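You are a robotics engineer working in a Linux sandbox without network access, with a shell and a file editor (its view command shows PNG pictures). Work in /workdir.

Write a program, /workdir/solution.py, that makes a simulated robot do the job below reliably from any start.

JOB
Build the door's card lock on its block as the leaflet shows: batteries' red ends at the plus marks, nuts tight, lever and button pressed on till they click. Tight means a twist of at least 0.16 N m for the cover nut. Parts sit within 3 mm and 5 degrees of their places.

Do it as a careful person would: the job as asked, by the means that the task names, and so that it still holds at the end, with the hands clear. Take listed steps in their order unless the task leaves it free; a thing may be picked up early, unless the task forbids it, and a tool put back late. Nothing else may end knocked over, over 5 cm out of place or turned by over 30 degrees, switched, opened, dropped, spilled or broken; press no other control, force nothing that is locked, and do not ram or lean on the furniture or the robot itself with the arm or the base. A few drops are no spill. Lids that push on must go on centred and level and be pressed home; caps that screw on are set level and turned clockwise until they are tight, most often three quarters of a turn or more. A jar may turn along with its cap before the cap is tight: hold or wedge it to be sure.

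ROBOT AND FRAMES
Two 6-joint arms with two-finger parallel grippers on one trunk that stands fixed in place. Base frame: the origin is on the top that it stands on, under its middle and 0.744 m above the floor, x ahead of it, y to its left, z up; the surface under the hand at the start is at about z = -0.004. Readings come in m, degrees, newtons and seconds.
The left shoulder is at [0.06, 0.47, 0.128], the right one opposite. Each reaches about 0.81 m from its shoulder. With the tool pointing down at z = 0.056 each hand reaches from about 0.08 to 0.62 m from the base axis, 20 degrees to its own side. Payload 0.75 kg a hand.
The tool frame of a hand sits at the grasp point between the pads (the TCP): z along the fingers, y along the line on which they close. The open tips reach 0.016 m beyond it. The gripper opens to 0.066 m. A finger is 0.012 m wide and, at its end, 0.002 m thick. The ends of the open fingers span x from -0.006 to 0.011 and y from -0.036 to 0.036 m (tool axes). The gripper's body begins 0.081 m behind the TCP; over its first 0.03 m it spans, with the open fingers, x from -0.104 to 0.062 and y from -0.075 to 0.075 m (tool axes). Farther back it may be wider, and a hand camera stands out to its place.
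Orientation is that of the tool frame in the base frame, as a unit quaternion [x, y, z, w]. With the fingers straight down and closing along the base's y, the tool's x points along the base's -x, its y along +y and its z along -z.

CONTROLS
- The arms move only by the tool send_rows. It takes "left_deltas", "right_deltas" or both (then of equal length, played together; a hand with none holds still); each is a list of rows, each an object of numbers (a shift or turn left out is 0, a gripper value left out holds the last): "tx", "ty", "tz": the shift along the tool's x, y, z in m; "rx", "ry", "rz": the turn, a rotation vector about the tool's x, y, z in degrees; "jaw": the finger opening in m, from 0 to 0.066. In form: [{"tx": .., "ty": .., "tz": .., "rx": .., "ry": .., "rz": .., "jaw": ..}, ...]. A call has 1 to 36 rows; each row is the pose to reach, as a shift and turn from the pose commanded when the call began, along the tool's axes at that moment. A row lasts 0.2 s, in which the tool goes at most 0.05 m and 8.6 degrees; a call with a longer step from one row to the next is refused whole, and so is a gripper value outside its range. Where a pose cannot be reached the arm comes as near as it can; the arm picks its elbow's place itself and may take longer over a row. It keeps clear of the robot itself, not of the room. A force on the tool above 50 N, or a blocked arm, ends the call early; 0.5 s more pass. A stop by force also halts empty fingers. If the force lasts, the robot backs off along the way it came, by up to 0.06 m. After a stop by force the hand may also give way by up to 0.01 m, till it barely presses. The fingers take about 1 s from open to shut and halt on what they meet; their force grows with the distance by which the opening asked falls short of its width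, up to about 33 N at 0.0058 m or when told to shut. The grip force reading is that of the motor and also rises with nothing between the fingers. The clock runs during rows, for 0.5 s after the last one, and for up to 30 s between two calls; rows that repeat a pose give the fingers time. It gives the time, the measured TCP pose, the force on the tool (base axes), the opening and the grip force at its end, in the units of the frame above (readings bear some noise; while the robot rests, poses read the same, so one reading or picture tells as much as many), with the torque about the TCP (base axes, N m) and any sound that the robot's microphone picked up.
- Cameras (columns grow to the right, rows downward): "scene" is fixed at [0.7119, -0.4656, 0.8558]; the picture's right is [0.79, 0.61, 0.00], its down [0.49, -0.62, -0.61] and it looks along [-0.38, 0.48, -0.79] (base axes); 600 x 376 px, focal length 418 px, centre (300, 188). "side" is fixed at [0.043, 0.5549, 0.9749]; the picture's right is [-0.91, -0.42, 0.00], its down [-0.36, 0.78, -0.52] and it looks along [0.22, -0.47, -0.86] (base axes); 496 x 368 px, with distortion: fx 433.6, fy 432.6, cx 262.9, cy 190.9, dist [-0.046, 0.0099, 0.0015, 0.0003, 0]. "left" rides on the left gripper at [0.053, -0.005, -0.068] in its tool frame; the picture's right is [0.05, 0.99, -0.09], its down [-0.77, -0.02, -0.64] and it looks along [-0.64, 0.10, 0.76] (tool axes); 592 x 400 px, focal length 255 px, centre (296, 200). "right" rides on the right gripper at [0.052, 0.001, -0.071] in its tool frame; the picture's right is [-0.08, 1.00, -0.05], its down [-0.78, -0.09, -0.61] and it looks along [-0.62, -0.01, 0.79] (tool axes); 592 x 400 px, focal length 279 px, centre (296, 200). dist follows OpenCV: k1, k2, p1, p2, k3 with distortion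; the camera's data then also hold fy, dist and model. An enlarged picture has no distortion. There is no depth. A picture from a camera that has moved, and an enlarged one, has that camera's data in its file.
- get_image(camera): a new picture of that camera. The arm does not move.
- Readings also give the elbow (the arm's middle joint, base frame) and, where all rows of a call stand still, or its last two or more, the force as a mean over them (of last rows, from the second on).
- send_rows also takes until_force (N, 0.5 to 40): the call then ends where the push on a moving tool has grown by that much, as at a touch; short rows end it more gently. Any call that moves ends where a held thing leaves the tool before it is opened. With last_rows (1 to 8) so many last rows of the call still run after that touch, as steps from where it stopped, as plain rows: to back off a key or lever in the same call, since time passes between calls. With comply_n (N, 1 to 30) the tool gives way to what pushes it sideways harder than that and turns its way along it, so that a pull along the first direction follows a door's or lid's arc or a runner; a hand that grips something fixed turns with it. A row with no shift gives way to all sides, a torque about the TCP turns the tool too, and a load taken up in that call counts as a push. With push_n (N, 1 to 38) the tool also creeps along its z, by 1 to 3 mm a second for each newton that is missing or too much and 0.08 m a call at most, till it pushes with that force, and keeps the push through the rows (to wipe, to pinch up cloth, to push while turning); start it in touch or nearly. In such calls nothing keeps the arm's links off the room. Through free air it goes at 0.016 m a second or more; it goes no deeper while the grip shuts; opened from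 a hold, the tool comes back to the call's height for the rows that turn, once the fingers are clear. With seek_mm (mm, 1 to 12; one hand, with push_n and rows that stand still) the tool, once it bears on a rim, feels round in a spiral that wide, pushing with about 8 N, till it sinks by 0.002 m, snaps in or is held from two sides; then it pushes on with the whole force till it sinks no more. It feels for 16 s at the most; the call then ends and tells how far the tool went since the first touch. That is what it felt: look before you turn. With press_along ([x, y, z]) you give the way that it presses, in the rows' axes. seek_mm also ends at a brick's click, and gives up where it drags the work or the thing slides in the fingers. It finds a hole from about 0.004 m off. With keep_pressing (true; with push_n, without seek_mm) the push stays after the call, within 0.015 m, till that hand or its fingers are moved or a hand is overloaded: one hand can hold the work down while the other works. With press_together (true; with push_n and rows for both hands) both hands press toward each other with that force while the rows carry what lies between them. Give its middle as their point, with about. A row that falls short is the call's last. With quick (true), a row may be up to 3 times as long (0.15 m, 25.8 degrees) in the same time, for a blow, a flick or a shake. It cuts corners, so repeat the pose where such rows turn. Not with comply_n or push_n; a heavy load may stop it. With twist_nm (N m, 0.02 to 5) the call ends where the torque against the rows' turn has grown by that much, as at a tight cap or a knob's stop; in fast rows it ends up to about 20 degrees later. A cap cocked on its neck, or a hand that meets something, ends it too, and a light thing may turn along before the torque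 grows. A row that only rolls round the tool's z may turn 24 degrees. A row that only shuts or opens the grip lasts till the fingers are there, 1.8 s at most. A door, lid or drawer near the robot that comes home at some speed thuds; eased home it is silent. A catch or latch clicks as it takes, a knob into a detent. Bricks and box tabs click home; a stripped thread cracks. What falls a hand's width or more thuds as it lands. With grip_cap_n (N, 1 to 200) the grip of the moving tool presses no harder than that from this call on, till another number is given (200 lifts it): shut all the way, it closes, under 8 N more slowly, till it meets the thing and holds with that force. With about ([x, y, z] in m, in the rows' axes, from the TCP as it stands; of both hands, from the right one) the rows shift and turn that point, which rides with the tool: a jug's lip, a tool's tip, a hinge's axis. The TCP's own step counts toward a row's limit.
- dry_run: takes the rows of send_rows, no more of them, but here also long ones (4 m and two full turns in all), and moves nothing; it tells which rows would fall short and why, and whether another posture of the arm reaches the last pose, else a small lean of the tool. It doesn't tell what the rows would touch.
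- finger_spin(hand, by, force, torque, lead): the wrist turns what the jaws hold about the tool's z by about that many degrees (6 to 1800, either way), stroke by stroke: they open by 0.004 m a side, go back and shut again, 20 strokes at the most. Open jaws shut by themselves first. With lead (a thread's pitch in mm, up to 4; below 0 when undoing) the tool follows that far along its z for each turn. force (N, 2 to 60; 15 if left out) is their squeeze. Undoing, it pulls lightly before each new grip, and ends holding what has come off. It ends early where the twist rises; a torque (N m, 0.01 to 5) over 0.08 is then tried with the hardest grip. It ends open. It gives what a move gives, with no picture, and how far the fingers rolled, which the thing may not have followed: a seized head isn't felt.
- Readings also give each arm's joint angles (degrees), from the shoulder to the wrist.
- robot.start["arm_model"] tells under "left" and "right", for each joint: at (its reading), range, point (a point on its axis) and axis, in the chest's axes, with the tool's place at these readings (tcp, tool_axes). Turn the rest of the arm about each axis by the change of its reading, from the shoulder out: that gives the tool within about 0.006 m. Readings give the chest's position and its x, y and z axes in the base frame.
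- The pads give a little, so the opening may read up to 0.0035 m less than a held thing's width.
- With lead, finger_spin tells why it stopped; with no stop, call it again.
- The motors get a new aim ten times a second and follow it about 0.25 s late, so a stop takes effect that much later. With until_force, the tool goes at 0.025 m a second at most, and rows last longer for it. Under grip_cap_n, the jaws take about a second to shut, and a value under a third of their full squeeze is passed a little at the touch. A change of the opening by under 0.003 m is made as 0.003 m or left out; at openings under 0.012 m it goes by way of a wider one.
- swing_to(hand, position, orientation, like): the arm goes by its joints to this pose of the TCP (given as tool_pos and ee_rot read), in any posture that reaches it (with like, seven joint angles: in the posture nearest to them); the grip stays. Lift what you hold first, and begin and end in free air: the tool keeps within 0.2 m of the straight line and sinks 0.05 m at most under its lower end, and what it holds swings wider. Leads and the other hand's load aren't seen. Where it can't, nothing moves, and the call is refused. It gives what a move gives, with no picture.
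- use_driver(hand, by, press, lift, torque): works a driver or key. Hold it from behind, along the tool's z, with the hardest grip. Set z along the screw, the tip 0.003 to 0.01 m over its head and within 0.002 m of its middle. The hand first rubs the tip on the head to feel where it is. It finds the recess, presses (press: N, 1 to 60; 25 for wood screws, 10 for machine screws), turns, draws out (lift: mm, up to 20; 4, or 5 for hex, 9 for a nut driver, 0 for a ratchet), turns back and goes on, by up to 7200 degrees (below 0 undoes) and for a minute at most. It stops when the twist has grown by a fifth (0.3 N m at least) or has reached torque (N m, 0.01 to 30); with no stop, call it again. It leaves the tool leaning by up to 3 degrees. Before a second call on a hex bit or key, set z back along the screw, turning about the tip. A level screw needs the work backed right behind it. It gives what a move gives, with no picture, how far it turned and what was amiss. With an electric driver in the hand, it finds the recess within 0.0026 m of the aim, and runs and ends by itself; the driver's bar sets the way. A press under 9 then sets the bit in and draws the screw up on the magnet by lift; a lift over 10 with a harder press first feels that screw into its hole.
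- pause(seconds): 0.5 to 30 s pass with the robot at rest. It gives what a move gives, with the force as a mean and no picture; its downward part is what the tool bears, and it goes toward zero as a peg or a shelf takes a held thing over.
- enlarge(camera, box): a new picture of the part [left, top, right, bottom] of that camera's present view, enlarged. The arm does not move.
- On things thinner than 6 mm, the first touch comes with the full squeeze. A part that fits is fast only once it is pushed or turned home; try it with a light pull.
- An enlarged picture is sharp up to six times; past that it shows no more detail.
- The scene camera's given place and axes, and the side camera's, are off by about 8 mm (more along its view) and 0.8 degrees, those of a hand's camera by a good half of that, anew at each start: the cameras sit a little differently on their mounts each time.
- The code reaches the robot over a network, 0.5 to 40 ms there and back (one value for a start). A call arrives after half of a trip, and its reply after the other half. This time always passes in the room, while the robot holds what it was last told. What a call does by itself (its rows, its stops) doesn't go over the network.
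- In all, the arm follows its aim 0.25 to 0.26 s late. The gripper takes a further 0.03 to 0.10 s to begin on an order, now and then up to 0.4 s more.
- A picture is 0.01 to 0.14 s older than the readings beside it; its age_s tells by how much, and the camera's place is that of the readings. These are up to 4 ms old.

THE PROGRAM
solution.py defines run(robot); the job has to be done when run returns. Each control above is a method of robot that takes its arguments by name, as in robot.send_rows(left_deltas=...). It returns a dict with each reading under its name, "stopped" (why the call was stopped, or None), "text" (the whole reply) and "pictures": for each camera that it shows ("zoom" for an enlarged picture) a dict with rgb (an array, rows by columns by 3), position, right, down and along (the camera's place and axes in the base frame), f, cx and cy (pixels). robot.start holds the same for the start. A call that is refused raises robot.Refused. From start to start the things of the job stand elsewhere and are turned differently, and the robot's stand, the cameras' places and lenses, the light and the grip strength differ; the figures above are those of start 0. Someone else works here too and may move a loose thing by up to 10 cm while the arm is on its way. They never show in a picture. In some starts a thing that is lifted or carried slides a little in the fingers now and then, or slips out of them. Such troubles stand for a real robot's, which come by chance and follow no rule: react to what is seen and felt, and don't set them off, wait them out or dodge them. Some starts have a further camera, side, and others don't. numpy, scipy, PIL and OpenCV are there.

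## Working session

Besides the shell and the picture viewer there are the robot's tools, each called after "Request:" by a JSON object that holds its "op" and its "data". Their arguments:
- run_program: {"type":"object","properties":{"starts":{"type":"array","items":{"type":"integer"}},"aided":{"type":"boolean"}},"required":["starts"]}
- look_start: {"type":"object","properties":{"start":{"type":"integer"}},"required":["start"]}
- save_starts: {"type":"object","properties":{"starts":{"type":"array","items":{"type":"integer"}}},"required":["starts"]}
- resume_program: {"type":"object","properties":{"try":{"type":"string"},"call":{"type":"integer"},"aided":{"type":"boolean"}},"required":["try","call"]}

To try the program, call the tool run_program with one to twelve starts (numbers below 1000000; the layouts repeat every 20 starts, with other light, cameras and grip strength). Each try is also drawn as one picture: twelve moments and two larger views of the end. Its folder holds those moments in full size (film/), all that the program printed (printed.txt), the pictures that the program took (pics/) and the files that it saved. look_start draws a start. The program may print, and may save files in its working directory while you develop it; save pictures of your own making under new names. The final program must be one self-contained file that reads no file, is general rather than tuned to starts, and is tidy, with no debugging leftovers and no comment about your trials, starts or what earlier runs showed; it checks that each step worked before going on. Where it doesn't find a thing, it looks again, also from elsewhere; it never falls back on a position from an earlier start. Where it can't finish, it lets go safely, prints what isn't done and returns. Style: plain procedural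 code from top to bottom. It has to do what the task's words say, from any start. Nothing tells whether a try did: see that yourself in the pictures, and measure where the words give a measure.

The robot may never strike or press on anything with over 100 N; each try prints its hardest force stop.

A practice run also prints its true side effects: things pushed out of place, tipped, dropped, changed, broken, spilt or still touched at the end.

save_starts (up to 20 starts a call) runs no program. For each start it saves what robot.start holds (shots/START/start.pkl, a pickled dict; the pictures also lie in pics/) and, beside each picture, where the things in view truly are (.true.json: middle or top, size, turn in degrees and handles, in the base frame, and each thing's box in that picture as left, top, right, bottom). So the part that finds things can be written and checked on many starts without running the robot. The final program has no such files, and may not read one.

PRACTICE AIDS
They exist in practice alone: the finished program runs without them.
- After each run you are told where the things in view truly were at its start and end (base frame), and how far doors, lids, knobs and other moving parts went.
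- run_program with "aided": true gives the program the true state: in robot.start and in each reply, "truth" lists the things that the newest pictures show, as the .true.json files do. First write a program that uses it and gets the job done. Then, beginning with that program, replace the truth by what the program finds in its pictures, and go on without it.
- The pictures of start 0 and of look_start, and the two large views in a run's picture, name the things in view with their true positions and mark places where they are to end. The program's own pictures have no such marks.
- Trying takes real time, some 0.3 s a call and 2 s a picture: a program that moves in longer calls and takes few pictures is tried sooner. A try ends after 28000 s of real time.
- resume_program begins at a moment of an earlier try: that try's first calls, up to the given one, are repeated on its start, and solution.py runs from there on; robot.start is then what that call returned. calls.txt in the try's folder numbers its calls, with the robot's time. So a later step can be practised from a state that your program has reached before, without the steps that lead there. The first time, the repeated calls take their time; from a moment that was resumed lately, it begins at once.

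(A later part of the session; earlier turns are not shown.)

```bash
cd /workdir && cat src/i_work.py src/j_start.py
```

```text
# ---------------------------------------------------------------- taking and putting parts

def lose(item, pose):
    item['pose'], item['step'], item['last seen'] = None, None, middle_of(item['kind'], pose)


def take_hold(work, item, goal):
    """Grips a part with the hand and hold that suit its goal.  Gives that arm, and where it is to put the part."""
    kind = item['kind']
    for _ in range(4):
        before, plan = item['pose'], plan_move(work, item, goal)
        if plan:
            arm, grip, hold, stop = plan
            take_turn(work, arm)
            arm['jaw'] = approach(arm, before @ hold, grip['width'], obstacles(work, [item]))[1]
            work['holds'].append(before @ hold)
            travel(work, arm, lifted(before @ hold, PICK_RISE))
        else:
            arm = work['arms']['left' if before[1, 3] > 0 else 'right']
            look_from_elsewhere(work, arm, middle_of(kind, before))
        score = measure(work, arm, item)
        if not score:
            lose(item, before)
            raise Trouble(f'the {kind} is not where it was')
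        if plan and close_to(before @ hold, item['pose'] @ hold, 10 * MM, 8):
            break
    else:
        raise Trouble(f'no hand can take the {kind} as it lies')
    top = carry(item['pose'], body_of(item)['points'])[:, 2].max() - carry(item['pose'] @ hold, (0, 0, FINGER_TIP))[2]
    glide(arm, lifted(item['pose'] @ hold, top + 8 * MM))
    before = item['pose']
    if not measure(work, arm, item, score) or np.linalg.norm(gap(before @ hold, item['pose'] @ hold)[:3]) > 4 * MM:
        raise Trouble(f'the {kind} has moved')
    settle(arm, item['pose'] @ hold, 1.0 * MM, 0.006)
    set_jaw(arm, 0, FULL_GRIP if stop is goal or 'weight' in PARTS[kind] else LIGHT_GRIP)
    in_hand, pinch = inverse(tool_at(arm)) @ item['pose'], carry(inverse(hold), grip['at'])
    in_hand = shift(0, -carry(in_hand, grip['at'])[1], 0) @ in_hand
    arm['held'] = {'item': item, 'pose': in_hand, 'pinch': pinch, 'width': grip['width']}
    check_grip(arm)
    return arm, stop


def held_down(arm):
    return arm['force'][2] < -14 - arm['load']


def lift_off(work, arm):
    """Lifts the part that was just gripped, unless it is caught.  The spindle is first turned square with the hole of its stand."""
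    item, careful = arm['held']['item'], 12 * MM
    if np.linalg.norm(carry(inverse(work['board']), item['pose'][:3, 3])[:2] / MM - SPINDLE_STAND) < 12:
        item['pose'] = nearest_turn(item['kind'], frame(work['board'][:3, :3], item['pose'][:3, 3]), item['pose'])
        glide(arm, item['pose'] @ inverse(arm['held']['pose']), free=False)
        careful = 24 * MM
    start, arm['load'] = tool_at(arm), PARTS[item['kind']].get('weight', 0)
    for height, pace in ((careful, 0.005), (PICK_RISE, 0.012)):
        if glide(arm, lifted(start, height), pace, free=height > careful)['stopped'] or held_down(arm):
            glide(arm, start, 0.005, free=False)
            raise Trouble(f"the {item['kind']} is caught")
    measure_held(arm, held_picture(arm))


def check_grip(arm):
    if not -4.5 * MM < arm['opening'] - arm['held']['width'] < 2.5 * MM:
        raise Trouble(f"the {arm['held']['item']['kind']} is not in the fingers as it should be")


def held_picture(arm, also=()):
    """A picture of the part in the fingers, and of some further points."""
    points = carry(tool_at(arm) @ arm['held']['pose'], body_of(arm['held']['item'])['points'])
    return snap(arm, np.vstack([around(points, 8 * MM), *also]))


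def measure_held(arm, picture):
    """Updates the pose of the part in the fingers from a picture.

    That it has swung or slid is believed only where that fits clearly better."""
    check_grip(arm)
    held, eye, screens = arm['held'], inverse(arm['mount']), [finger_screen(arm)]
    body, expected = body_of(held['item']), eye @ held['pose']
    closing, pinch = eye[:3, 1], carry(eye, held['pinch']) - expected[:3, 3]
    seen, share = fit([picture], body, expected, screens, 2.2 * MM + 0.02 * body['radius'], stiffness(0.7, 0.5, 0.8, 1.2, closing, pinch))
    for slide, count in ((0.7, 8), (7, 16)):
        other = fit_widely(picture, body, expected, screens, 4 * MM, stiffness(slide, 0.6, 12, 1.5, closing, pinch), count)
        seen, share = other if other[1] > 1.1 * share + 0.02 else (seen, share)
    if share < 0.5 * SURE[held['item']['kind']]:
        raise Trouble(f"the {held['item']['kind']} can't be made out in the fingers")
    held['pose'] = arm['mount'] @ seen


def lock_shape(work):
    """The block with the parts that are on it so far, in the block's frame."""
    back = inverse(work['block'])
    return joined([(BLOCK, np.eye(4))] + [(body_of(item), back @ item['pose']) for item in work['items'] if item['step']])


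def measure_lock(work, arm, picture, spread, loose=None):
    """Trims the arm's reckoning, which may be off by about spread (mm), so that it agrees with a picture of the lock.

    The held part or a loose one may hide some of it.  Says whether the lock was made out."""
    screens, lock, camera = [finger_screen(arm)], lock_shape(work), camera_at(arm)
    if arm['held']:
        screens.append((body_of(arm['held']['item']), inverse(arm['mount']) @ arm['held']['pose'], 1.5 * MM))
    if loose:
        screens.append((body_of(loose), inverse(camera) @ loose['pose'], 1.5 * MM))
    expected, tool = inverse(camera) @ work['block'], inverse(arm['mount'])[:3, 3]
    prior = stiffness(spread, spread, 0.2 * spread, 0.15 * spread, camera[2, :3], tool - expected[:3, 3])
    seen, share = fit([picture], lock, expected, screens, (1 + spread) * MM, prior)
    if spread > 1:
        below = expected @ shift(carry(inverse(expected), tool) * (1, 1, 0))
        turned = [below @ turn(EZ, yaw) @ inverse(below) @ expected for yaw in np.arange(-6, 7, 1.5)]
        tries = search(picture, lock, turned, below, 20 * MM, MM, screens)
        pushed = [fit([picture], lock, pose, screens, 2.5 * MM, prior) for _, pose in tries]
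        seen, share, _ = max([(seen, share, 0.07), *((pose, part, 0) for pose, part in pushed)], key=lambda f: f[1] + f[2])
    if share > 0.3:
        arm['trim'] = work['block'] @ inverse(seen) @ inverse(camera) @ arm['trim']
    return share > 0.3


def follow_block(work, arm):
    """Where the trim is too large to be the arm's error, takes it that the block has been pushed."""
    back, here = inverse(arm['trim']), tool_at(arm)[:3, 3]
    push = shift((carry(back, here) - here) * (1, 1, 0) + here) @ turn(EZ, heading(back[:3, 0])) @ shift(-here)
    if np.linalg.norm(carry(push, here) - here) > 3 * MM or abs(heading(push[:3, 0])) > 1:
        work['block'], arm['trim'] = push @ work['block'], push @ arm['trim']
        for item in work['items']:
            if item['step']:
                item['pose'] = push @ item['pose']


def goal_of(work, step):
    """Where a step's part belongs, given how the part that carries it has come to sit."""
    pose = work['block'] @ step['seat']
    for item in work['items']:
        if item['step'] and item['kind'] == step.get('on'):
            meant = work['block'] @ item['step']['seat']
            pose = nearest_turn(item['kind'], item['pose'], meant) @ inverse(meant) @ pose
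    return dict(step, pose=pose)


def let_go(arm, height):
    """Opens the fingers a little, or more if one catches, and takes the hand up."""
    held = arm['held']
    held['item']['pose'], arm['held'], arm['load'] = tool_at(arm) @ held['pose'], None, 0
    for wider in (0, 10 * MM, 20 * MM):
        set_jaw(arm, held['width'] + PARTS[held['item']['kind']].get('release gap', RELEASE_GAP) + wider)
        start = tool_at(arm)
        glide(arm, lifted(start, 14 * MM), 0.005, free=False)
        if arm['force'][2] > -8 or gap(start, tool_at(arm))[2] > 5 * MM:
            break
        glide(arm, start, 0.005, free=False)
    else:
        raise Trouble(f"the fingers won't come off the {held['item']['kind']}")
    glide(arm, lifted(start, height), 0.008)


def seat_for_held(work, arm, goal):
    """The pose in which to put down the held part, or None.  The fingers may come a little nearer to things than was planned."""
    held = arm['held']
    return best_seat(work, arm, held['item'], goal, inverse(held['pose']) @ shift(0, 0, -2 * MM), held['width'] - 2 * MM)[1]


def clings(arm, held):
    """Whether a part that was held and let go is seen to hang on one of the pads."""
    kind, body, eye, screens = held['item']['kind'], body_of(held['item']), inverse(arm['mount']), [finger_screen(arm)]
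    picture = snap(arm, around(carry(tool_at(arm) @ held['pose'], body['points']), 12 * MM))
    poses = [eye @ shift(0, side * (arm['opening'] - held['width']) / 2, 0) @ held['pose'] for side in (1, -1)]
    fits = [fit([picture], body, pose, screens, 2.5 * MM, stiffness(1.5, 1.5, 5, 5))[0] for pose in poses]
    return max(support(picture, body, pose, screens) for pose in fits) > 0.8 * SURE[kind]


def put_down(work, arm, stop):
    """Stands the held part on a free spot.  One that clings to a pad is wiped off against the ground."""
    held, seat = arm['held'], seat_for_held(work, arm, stop)
    if seat is None:
        raise Trouble(f"the {held['item']['kind']} can't be put down as it is held")
    travel(work, arm, lifted(seat @ inverse(held['pose']), stop['hover']))
    with contextlib.suppress(Trouble):
        measure_held(arm, held_picture(arm))
    glide(arm, lifted(seat @ inverse(held['pose']), 6 * MM))
    glide(arm, lifted(seat @ inverse(held['pose']), -1.5 * MM), 0.003, free=False)
    relax(arm)
    item, down = held['item'], tool_at(arm)
    let_go(arm, 16 * MM)
    item['pose'] = rested(work, item['kind'], seat @ lean(EZ, stop['pose'][:3, 2] @ seat[:3, :3]))
    for _ in range(5):
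        if not clings(arm, held):
            break
        glide(arm, lifted(down, -3 * MM), 0.004, free=False)
        set_jaw(arm, arm['jaw'] + 3 * MM)
        glide(arm, lifted(down, 16 * MM), 0.005, free=False)
    glide(arm, lifted(down, PICK_RISE), 0.008)


def over_seat(arm, seat, height):
    """The tool's pose that has the held part at a height over its seat."""
    pose = arm['held']['pose']
    if PARTS[arm['held']['item']['kind']]['period'] == 0:
        pose = nearest_turn(arm['held']['item']['kind'], pose, inverse(tool_at(arm)) @ seat)
    return seat @ shift(0, 0, height) @ inverse(pose)


def offset_from(arm, seat):
    """Where the held part's foot is in its seat's frame."""
    return (inverse(seat) @ tool_at(arm) @ arm['held']['pose'])[:3, 3]


def look_at_seat(work, arm, seat, spread):
    picture = held_picture(arm, [around(seat[:3, 3], 35 * MM)])
    measure_held(arm, picture)
    return measure_lock(work, arm, picture, spread)


def come_over(work, arm, goal, seat):
    """Takes the held part over its seat, with the arm's reckoning trimmed there or, if the part hides the lock, beside it."""
    for aside in (0, 50, 80)[goal.get('first_view', 0):]:
        travel(work, arm, shift(goal['hover'] * EZ - aside * MM * work['block'][:3, 1]) @ seat @ inverse(arm['held']['pose']))
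        if look_at_seat(work, arm, seat, 3):
            if aside:
                glide(arm, over_seat(arm, seat, goal['hover']))
            return
    raise Trouble("the lock can't be made out")


def enter(work, arm, seat, entry, above, bite, play):
    """Lines the held part up by eye from above the height at which it meets a pin or hole, and lowers it past that height.

    Where it sits up, it is tried again, and then a little to each side."""
    closing = tool_at(arm)[:3, 1]
    for along, across in ((0, 0), (0, 0), (1, 0), (-1, 0), (0, 1), (0, -1), (2, 0), (-2, 0)):
        aim = shift(play * (along * np.cross(closing, EZ) + across * closing)) @ seat
        glide(arm, over_seat(arm, aim, entry + above))
        look_at_seat(work, arm, seat, 0.6)
        for shares in ((0.6, 0.3), (1, 0.6, 0.3), (1, 0.6, 0.3)):
            for share in shares:
                glide(arm, over_seat(arm, aim, entry + share * above), 0.004)
            if np.linalg.norm(offset_from(arm, aim)[:2]) < 1.4 * play:
                break
        glide(arm, over_seat(arm, aim, entry - bite - 3.5 * MM), 0.003, free=False)
        check_grip(arm)
        if offset_from(arm, seat)[2] < entry - bite:
            return
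    raise Trouble(f"the {arm['held']['item']['kind']} won't go into its place")


def insert(work, arm, goal):
    """Brings the held part over its place and lowers it till it sits.  Gives the pose that it is to have.

    What goes on the spindle meets it as that stands, and is then turned square with the block."""
    held, leaning, play, arm['clicked'] = arm['held'], seat_for_held(work, arm, goal), goal.get('play', 0.9 * MM), False
    if leaning is None:
        raise Trouble(f"the {goal['kind']} can't be put in as it is held")
    seat = squared(goal['kind'], leaning)
    held['pose'] = held['pose'] @ inverse(leaning) @ seat
    come_over(work, arm, goal, seat)
    enter(work, arm, seat, goal['entry'], 8 * MM, goal.get('bite', 3.5 * MM), play)
    if 'then' in goal:
        enter(work, arm, seat, goal['then'], 4 * MM, 9 * MM, play)
    if goal.get('on') == 'spindle':
        seat = frame(nearest_turn(goal['kind'], work['block'] @ goal['seat'], seat)[:3, :3], seat[:3, 3])
    if goal['forces']:
        home = over_seat(arm, seat, max(work['block'][2, 3] + goal.get('lowest', -1) - tip_height(over_seat(arm, seat, 0)), 0))
        if gap(home, tool_at(arm))[2] > 0 or 'lowest' not in goal:
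            glide(arm, home, 0.006, free=False)
            bear_down(arm, home, goal['forces'], -4 * MM if goal.get('clicks') else 1.2 * MM)
    return seat


def bear_down(arm, goal, forces, within, most=39):
    """Presses harder and harder, till something clicks, the tool is within so much of a pose's height or the force reads most.

    Then eases off, and gives how high over that pose the tool was at the hardest."""
    def push(force):
        return press(arm, shift(0, 0, min(gap(goal, tool_at(arm))[2], 0)) @ goal, force + arm['load'])['stopped']

    for force in forces:
        stopped, height = push(force), gap(goal, tool_at(arm))[2]
        if stopped or arm['clicked'] or np.linalg.norm(arm['force']) > most or height < within:
            break
    if arm['clicked']:
        send(arm, [{'tz': 0}] * 15)
        push(2.5 - arm['load'])
    else:
        relax(arm)
    return height


def pressing_poses(work, item):
    """The handiest arm for pressing a part home, and its tool's poses with the fingertips on each of the part's spots once it is there."""
    (spots, yaws), options = PARTS[item['kind']]['top'], []
    things = obstacles(work, [other for other in work['items'] if other['kind'] in (item['kind'], 'holder')])
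    spots = np.c_[carry(item['pose'], spots)[:, :2], carry(work['block'] @ item['step']['seat'], spots)[:, 2]]
    for arm, yaw, tilt in itertools.product(work['arms'].values(), yaws, range(-24, 25, 8)):
        facing = turn(EZ, heading(item['pose'][:3, 0]) + yaw) @ turn(EY, tilt) @ DOWN
        poses = [shift(spot) @ facing @ shift(5 * MM * np.sign(tilt) - PAD_MIDDLE, 0, -FINGER_TIP) for spot in spots]
        way = np.abs(joints_for(arm, poses[0]) - arm['q']).max() / 200 + 2 * arm['parked']
        effort = max(strain(arm, pose, 35 * MM) for pose in poses) + way
        options.append((effort, functools.partial(squeeze, arm, poses[0], 3 * MM, things), (arm, poses)))
    choice = cheapest(options)[1]
    if choice is None:
        raise Trouble(f"the {item['kind']} can't be pressed")
    return choice


def tamp(work, item, most):
    """Presses a part home with the nearly shut fingertips, spot by spot, till the force reads most.

    Gives the arm that did it, and whether the part clicked or, if it is not one that clicks, was felt to be down at both ends."""
    (arm, poses), clicks, heights = pressing_poses(work, item), item['step'].get('clicks'), []
    take_turn(work, arm)
    set_jaw(arm, 3 * MM)
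    travel(work, arm, shift(0, 0, 25 * MM) @ poses[0])
    measure_lock(work, arm, snap(arm, around(item['pose'][:3, 3], 60 * MM)), 2)
    for goal in poses:
        settle(arm, shift(0, 0, (12 if heights else 15) * MM) @ goal, 1.2 * MM)
        arm['clicked'] = False
        glide(arm, shift(0, 0, 1 * MM) @ goal, 0.004, free=False)
        heights.append(bear_down(arm, goal, (8, 16, 23, 29, 34, 38, 42)[bool(heights):], -5 * MM if clicks else 0.8 * MM, most))
        glide(arm, shift(0, 0, 12 * MM) @ goal, 0.005, free=False)
        if clicks and arm['clicked']:
            break
    arm['jaw'] = OPEN
    glide(arm, lifted(poses[0], 35 * MM))
    return arm, arm['clicked'] if clicks else all(-3.5 * MM < height < 2 * MM for height in heights[1:])


def stroke(arm, centre, free_run, twist, running):
    """Grips a nut and turns it about its axis, as far as the wrist goes or till it is tight.  Gives the most twist that it took.

    The steps shorten as the degrees of free run are used up and as the twist grows.  running collects the readings while it runs easily."""
    set_jaw(arm, 0)
    start, end = shift(-centre) @ tool_at(arm), 161 - arm['sense'] * arm['q'][5]
    turned, most = 0, 0
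    while turned < end - 2 and most < TWIST_AIM and arm['opening'] > 15 * MM:
        by = np.clip((free_run - turned) / 9, 18, 165) if max(twist, most) < 0.06 else max((TWIST_AIM - twist) / 0.016, 3)
        angles = ramp(turned, min(turned + by, end), 7)
        poses = [shift(centre - EZ * NUT_PITCH * a / 360) @ turn(EZ, -a) @ start for a in angles]
        if follow(arm, [joints_for(arm, pose) for pose in poses], free=False)['stopped']:
            break
        turned, twist = angles[-1], twist_on(arm, 0) - np.median(running)
        if twist > 0.06:
            twist = twist_on(arm, 3) - np.median(running)
        if twist > 0.08:
            most, end = max(most, twist), min(end, turned + 60)
        else:
            running.append(twist_on(arm, 0))
    return most


def reach_back(arm, item):
    """Opens the fingers from a nut, winds the wrist back and sets them round the nut where it is now seen."""
    grip = PARTS['nut']['grips'][0]
    set_jaw(arm, grip['width'] + 18 * MM)
    if arm['lost']:
        regain_track(arm)
    roll(arm, -165 - arm['sense'] * arm['q'][5])
    camera = camera_at(arm)
    picture = snap(arm, around(middle_of('nut', item['pose']), 25 * MM))
    poses = [inverse(camera) @ item['pose'] @ twin for twin in (np.eye(4), *PARTS['nut']['twins'])]
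    fits = [fit([picture], body_of(item), pose, [finger_screen(arm)], 3 * MM, stiffness(3, 1, 10, 0.3, camera[2, :3])) for pose in poses]
    seen, share = max(fits, key=lambda f: f[1])
    if share < 0.35:
        raise Trouble('the nut is not on its stud')
    item['pose'] = frame(item['pose'][:3, :3], (camera @ seen)[:3, 3])
    hold = hold_pose(grip, heading(-tool_at(arm)[:3, 0]), 0)
    settle(arm, shift(item['pose'][:3, 3] + 1 * MM * EZ) @ hold, 1.0 * MM)
    relax(arm)


def tighten(work, arm, seat):
    """Screws the held nut down its stud till it is tight, at first under a light push, and takes the hand off it."""
    item, in_hand, running, twists = arm['held']['item'], arm['held']['pose'], [0.04, 0.05], [0]
    item['pose'], arm['held'], arm['load'] = seat @ shift(offset_from(arm, seat)), None, -3
    for _ in range(15):
        height = item['pose'][2, 3] - seat[2, 3]
        twists.append(stroke(arm, item['pose'][:3, 3], height / NUT_PITCH * 360, twists[-1], running))
        if arm['load']:
            item['pose'], arm['load'] = frame(seat[:3, :3], (tool_at(arm) @ in_hand)[:3, 3]), 0
            relax(arm)
        else:
            item['pose'] = shift(0, 0, -np.clip(height, 0, 0.8 * NUT_PITCH)) @ item['pose']
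        if twists[-1] >= TWIST_AIM or sum(twist > TWIST_LEAST for twist in twists) == 3:
            set_jaw(arm, OPEN)
            glide(arm, lifted(tool_at(arm), 40 * MM), 0.008, free=False)
            return
        reach_back(arm, item)
    raise Trouble("the nut won't get tight")


def measure_seated(work, arm, item, seat, droops):
    """Looks at a part that was put into the lock at a seat (block frame).  Gives a score for the sighting, and its pose in that frame."""
    body = body_of(item)
    picture = snap(arm, around(carry(work['block'] @ seat, body['points']), 25 * MM))
    item['pose'] = work['block'] @ seat
    measure_lock(work, arm, picture, 1.5, item)
    follow_block(work, arm)
    camera, seat = camera_at(arm), work['block'] @ seat
    screens, eye, up = screens_for(work, arm, seat[:3, 3], [item]), inverse(camera), camera[2, :3]
    home = fit([picture], body, eye @ seat, screens, 2 * MM, stiffness(0.6, 0.4, 4, 0.7, up))
    amiss = [shift(0, 0, z * MM) for z in (2, 6, 10)] + [turn(EX, by) for by in droops]
    others = [fit_widely(picture, body, eye @ seat @ off, screens, 2 * MM, stiffness(1.2, 3, 6, 4, up)) for off in amiss]
    other = max(others, key=lambda f: f[1])
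    seen = other[0] if other[1] > 1.12 * home[1] + 0.03 else home[0]
    return likeness(picture, item['kind'], seen, screens), squared(item['kind'], inverse(work['block']) @ camera @ seen)


def check_seated(work, arm, item, step, seat):
    """Books a part as fitted if it is seen to sit at a seat (block frame), at the latest from another side.

    One that is pressed home afterwards may stand proud: that it is down is felt or heard then."""
    kind, item['step'], best = item['kind'], None, (0, seat)
    enough = SURE[kind] * (0.3 if step.get('faint') else 0.5)
    aside, proud, askew = (4 * MM, max(step['entry'], 10 * MM), 11) if 'top' in PARTS[kind] else (2.5 * MM, 2.5 * MM, 4.5)
    for again in (False, True):
        if again:
            look_from_elsewhere(work, arm, middle_of(kind, work['block'] @ seat))
        score, pose = measure_seated(work, arm, item, seat, step.get('droops', ()))
        off = gap(seat, nearest_turn(kind, pose, seat))
        sits = np.linalg.norm(off[:2]) < aside and abs(off[2]) < proud and np.linalg.norm(off[3:]) < np.radians(askew)
        if sits and score > max(enough, 0.6 * best[0]):
            item['pose'], item['step'] = work['block'] @ shift(0, 0, -off[2]) @ pose, step
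            return
        best = max(best, (score, pose), key=lambda sighting: sighting[0])
    item['pose'] = work['block'] @ best[1]
    if best[0] < enough:
        lose(item, item['pose'])
    raise Trouble(f'the {kind} does not sit as it should')


def next_part(work, step, goal):
    """The part to use for a step: the one that it was begun with, or else the handiest loose one, from the right.  Lost ones are sought."""
    items = [item for item in work['items'] if item['kind'] == step['kind'] and (item['step'] is None or item['step'] is step)]
    lost = next((item for item in items if item['pose'] is None), None)
    if lost:
        find_parts(work, lost['last seen'])
    items = [item for item in items if item['pose'] is not None]
    if not items:
        raise Trouble(f"no {step['kind']} was found")
    return min(items, key=lambda item: (np.linalg.norm(gap(item['pose'], goal['pose'])[:3]) > 40 * MM,
                                        best_move(work, item, holds_on(work, item, item['pose']), goal)[0] > 9, item['pose'][1, 3]))


def bring(work, item, goal):
    """Takes a part to its goal, by way of free spots if need be, and keeps hold of it.  Gives the arm and the part's due pose."""
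    for _ in range(5):
        arm, stop = take_hold(work, item, goal)
        if item['kind'] == 'nut' and np.linalg.norm(item['pose'][:3, 3] - goal['pose'][:3, 3]) < 7 * MM:
            return arm, goal['pose']
        lift_off(work, arm)
        if stop is goal:
            return arm, insert(work, arm, goal)
        put_down(work, arm, stop)
    raise Trouble(f"the {item['kind']} can't be brought to its place")


def do_step(work, step):
    """Fits one part, and makes sure that it sits."""
    goal = goal_of(work, step)
    item = next_part(work, step, goal)
    item['step'] = None
    arm, seat = bring(work, item, goal)
    if step['kind'] == 'nut':
        tighten(work, arm, seat)
    else:
        let_go(arm, max(goal['hover'], 40 * MM))
    seat = inverse(work['block']) @ seat
    check_seated(work, arm, item, step, seat)
    if 'top' not in PARTS[step['kind']] or step.get('clicks') and arm['clicked']:
        return
    for most in (36, 41, 46, 46):
        arm, home = tamp(work, item, most)
        check_seated(work, arm, item, step, seat)
        if home:
            return
    raise Trouble(f"the {item['kind']} won't go home")


def clear_hand(work, arm):
    """After trouble, stands what the hand still holds on a free spot, unless it is caught, and takes the hand up."""
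    held = arm['held']
    if held:
        set_jaw(arm, 0)
    start = tool_at(arm)
    if held and arm['opening'] > 4 * MM and (start @ held['pose'])[2, 3] > held['item']['pose'][2, 3] + 6 * MM:
        rise(arm, 45 * MM)
        if not held_down(arm):
            rise(arm, 25 * MM)
            with contextlib.suppress(Trouble):
                measure_held(arm, held_picture(arm))
        for spot in () if held_down(arm) else free_spots(work, held['item']) + [held['item']['pose']]:
            stop = {'pose': spot, 'hover': 30 * MM}
            if seat_for_held(work, arm, stop) is not None:
                return put_down(work, arm, stop)
        glide(arm, start, 0.005, free=False)
    if held:
        lose(held['item'], tool_at(arm) @ held['pose'])
        arm['held'], arm['load'] = None, 0
    if tool_at(arm)[2, 3] < work['block'][2, 3] + 0.09:
        set_jaw(arm, arm['opening'] + (10 * MM if arm['jaw'] < arm['opening'] - 2 * MM else 0))
        rise(arm, 45 * MM)

# ---------------------------------------------------------------- getting to know the arms and the block

def study_block(work, arm):
    """Looks at the block from several sides, to find it and the errors in this arm's readings."""
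    side, count = arm['side'], 0
    for x, yaw, tilt, bank, far in ((60, -10, -10, 0, 0.29), (60, -70, -20, 0, 0.26), (100, -120, -5, 10, 0.24), (80, -30, -30, -15, 0.24),
                                    (90, 30, 0, -15, 0.24), (70, -40, 0, -20, 0.21), (110, 150, 25, 0, 0.22), (110, -170, 20, 15, 0.22)):
        q = joints_for(arm, view_pose(arm, carry(work['block'], (-side * x * MM, 0, 0)), yaw * side, tilt, bank * side, far))
        if joint_room(q) < 0:
            continue
        follow(arm, sweep(arm, arm['q'], q))
        known = bool(work['views'])
        seen, share = find_block(arm, snap(arm), work['block'], 0.04 if known else 0.13, range(-8, 9, 2) if known else range(-21, 22, 3))
        if share > 0.42:
            if not known:
                pose = camera_at(arm) @ seen
                work['block'] = shift(pose[:3, 3]) @ turn(EZ, heading(pose[:3, 0]))
            work['views'].append((arm, arm['q'], seen))
            calibrate_arms(work)
            count += 1
    if count < 2:
        raise Trouble('the block was not found')


def get_ready(work):
    """Finds each hand camera's true place, the errors of the arms and the block."""
    for arm in work['arms'].values():
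        follow(arm, sweep(arm, arm['q'], joints_for(arm, parking_pose(arm))))
        find_mount(arm)
    for arm in work['arms'].values():
        study_block(work, arm)
        work['board'] = work['block']
        park(work, arm)


# ---------------------------------------------------------------- the job

ATTEMPTS = 8


def clear_hands(work):
    for arm in work['arms'].values():
        for _ in range(3):
            with contextlib.suppress(Trouble):
                clear_hand(work, arm)
                break


def see_through(work, step):
    """Does a step, beginning it afresh after each trouble, and then rather with another hold."""
    for attempts_left in range(ATTEMPTS, 0, -1):
        work['holds'] = []
        try:
            return do_step(work, step)
        except Trouble as trouble:
            if attempts_left == 1:
                raise
            print(f'Once more: {trouble}.')
            work['failed holds'] += work['holds'][-1:]
            clear_hands(work)


def run(robot):
    about = shift(0.4, 0.03, 0.052) @ turn(EZ, -90)
    work = {'arms': {name: new_arm(robot, name) for name in ('left', 'right')}, 'block': about, 'board': about,
            'views': [], 'holds': [], 'failed holds': [],
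            'items': [{'kind': step['kind'], 'pose': None, 'step': None, 'last seen': None} for step in STEPS]}
    to_do = list(STEPS)
    try:
        get_ready(work)
        find_parts(work)
        while to_do:
            see_through(work, to_do[0])
            to_do.pop(0)
        print('The lock is built.')
    except Trouble as trouble:
        print(f"Stopped because {trouble}.  Not fitted: {', '.join(step['kind'] for step in to_do)}.")
        clear_hands(work)
    for arm in work['arms'].values():
        with contextlib.suppress(Trouble):
            park(work, arm)
```

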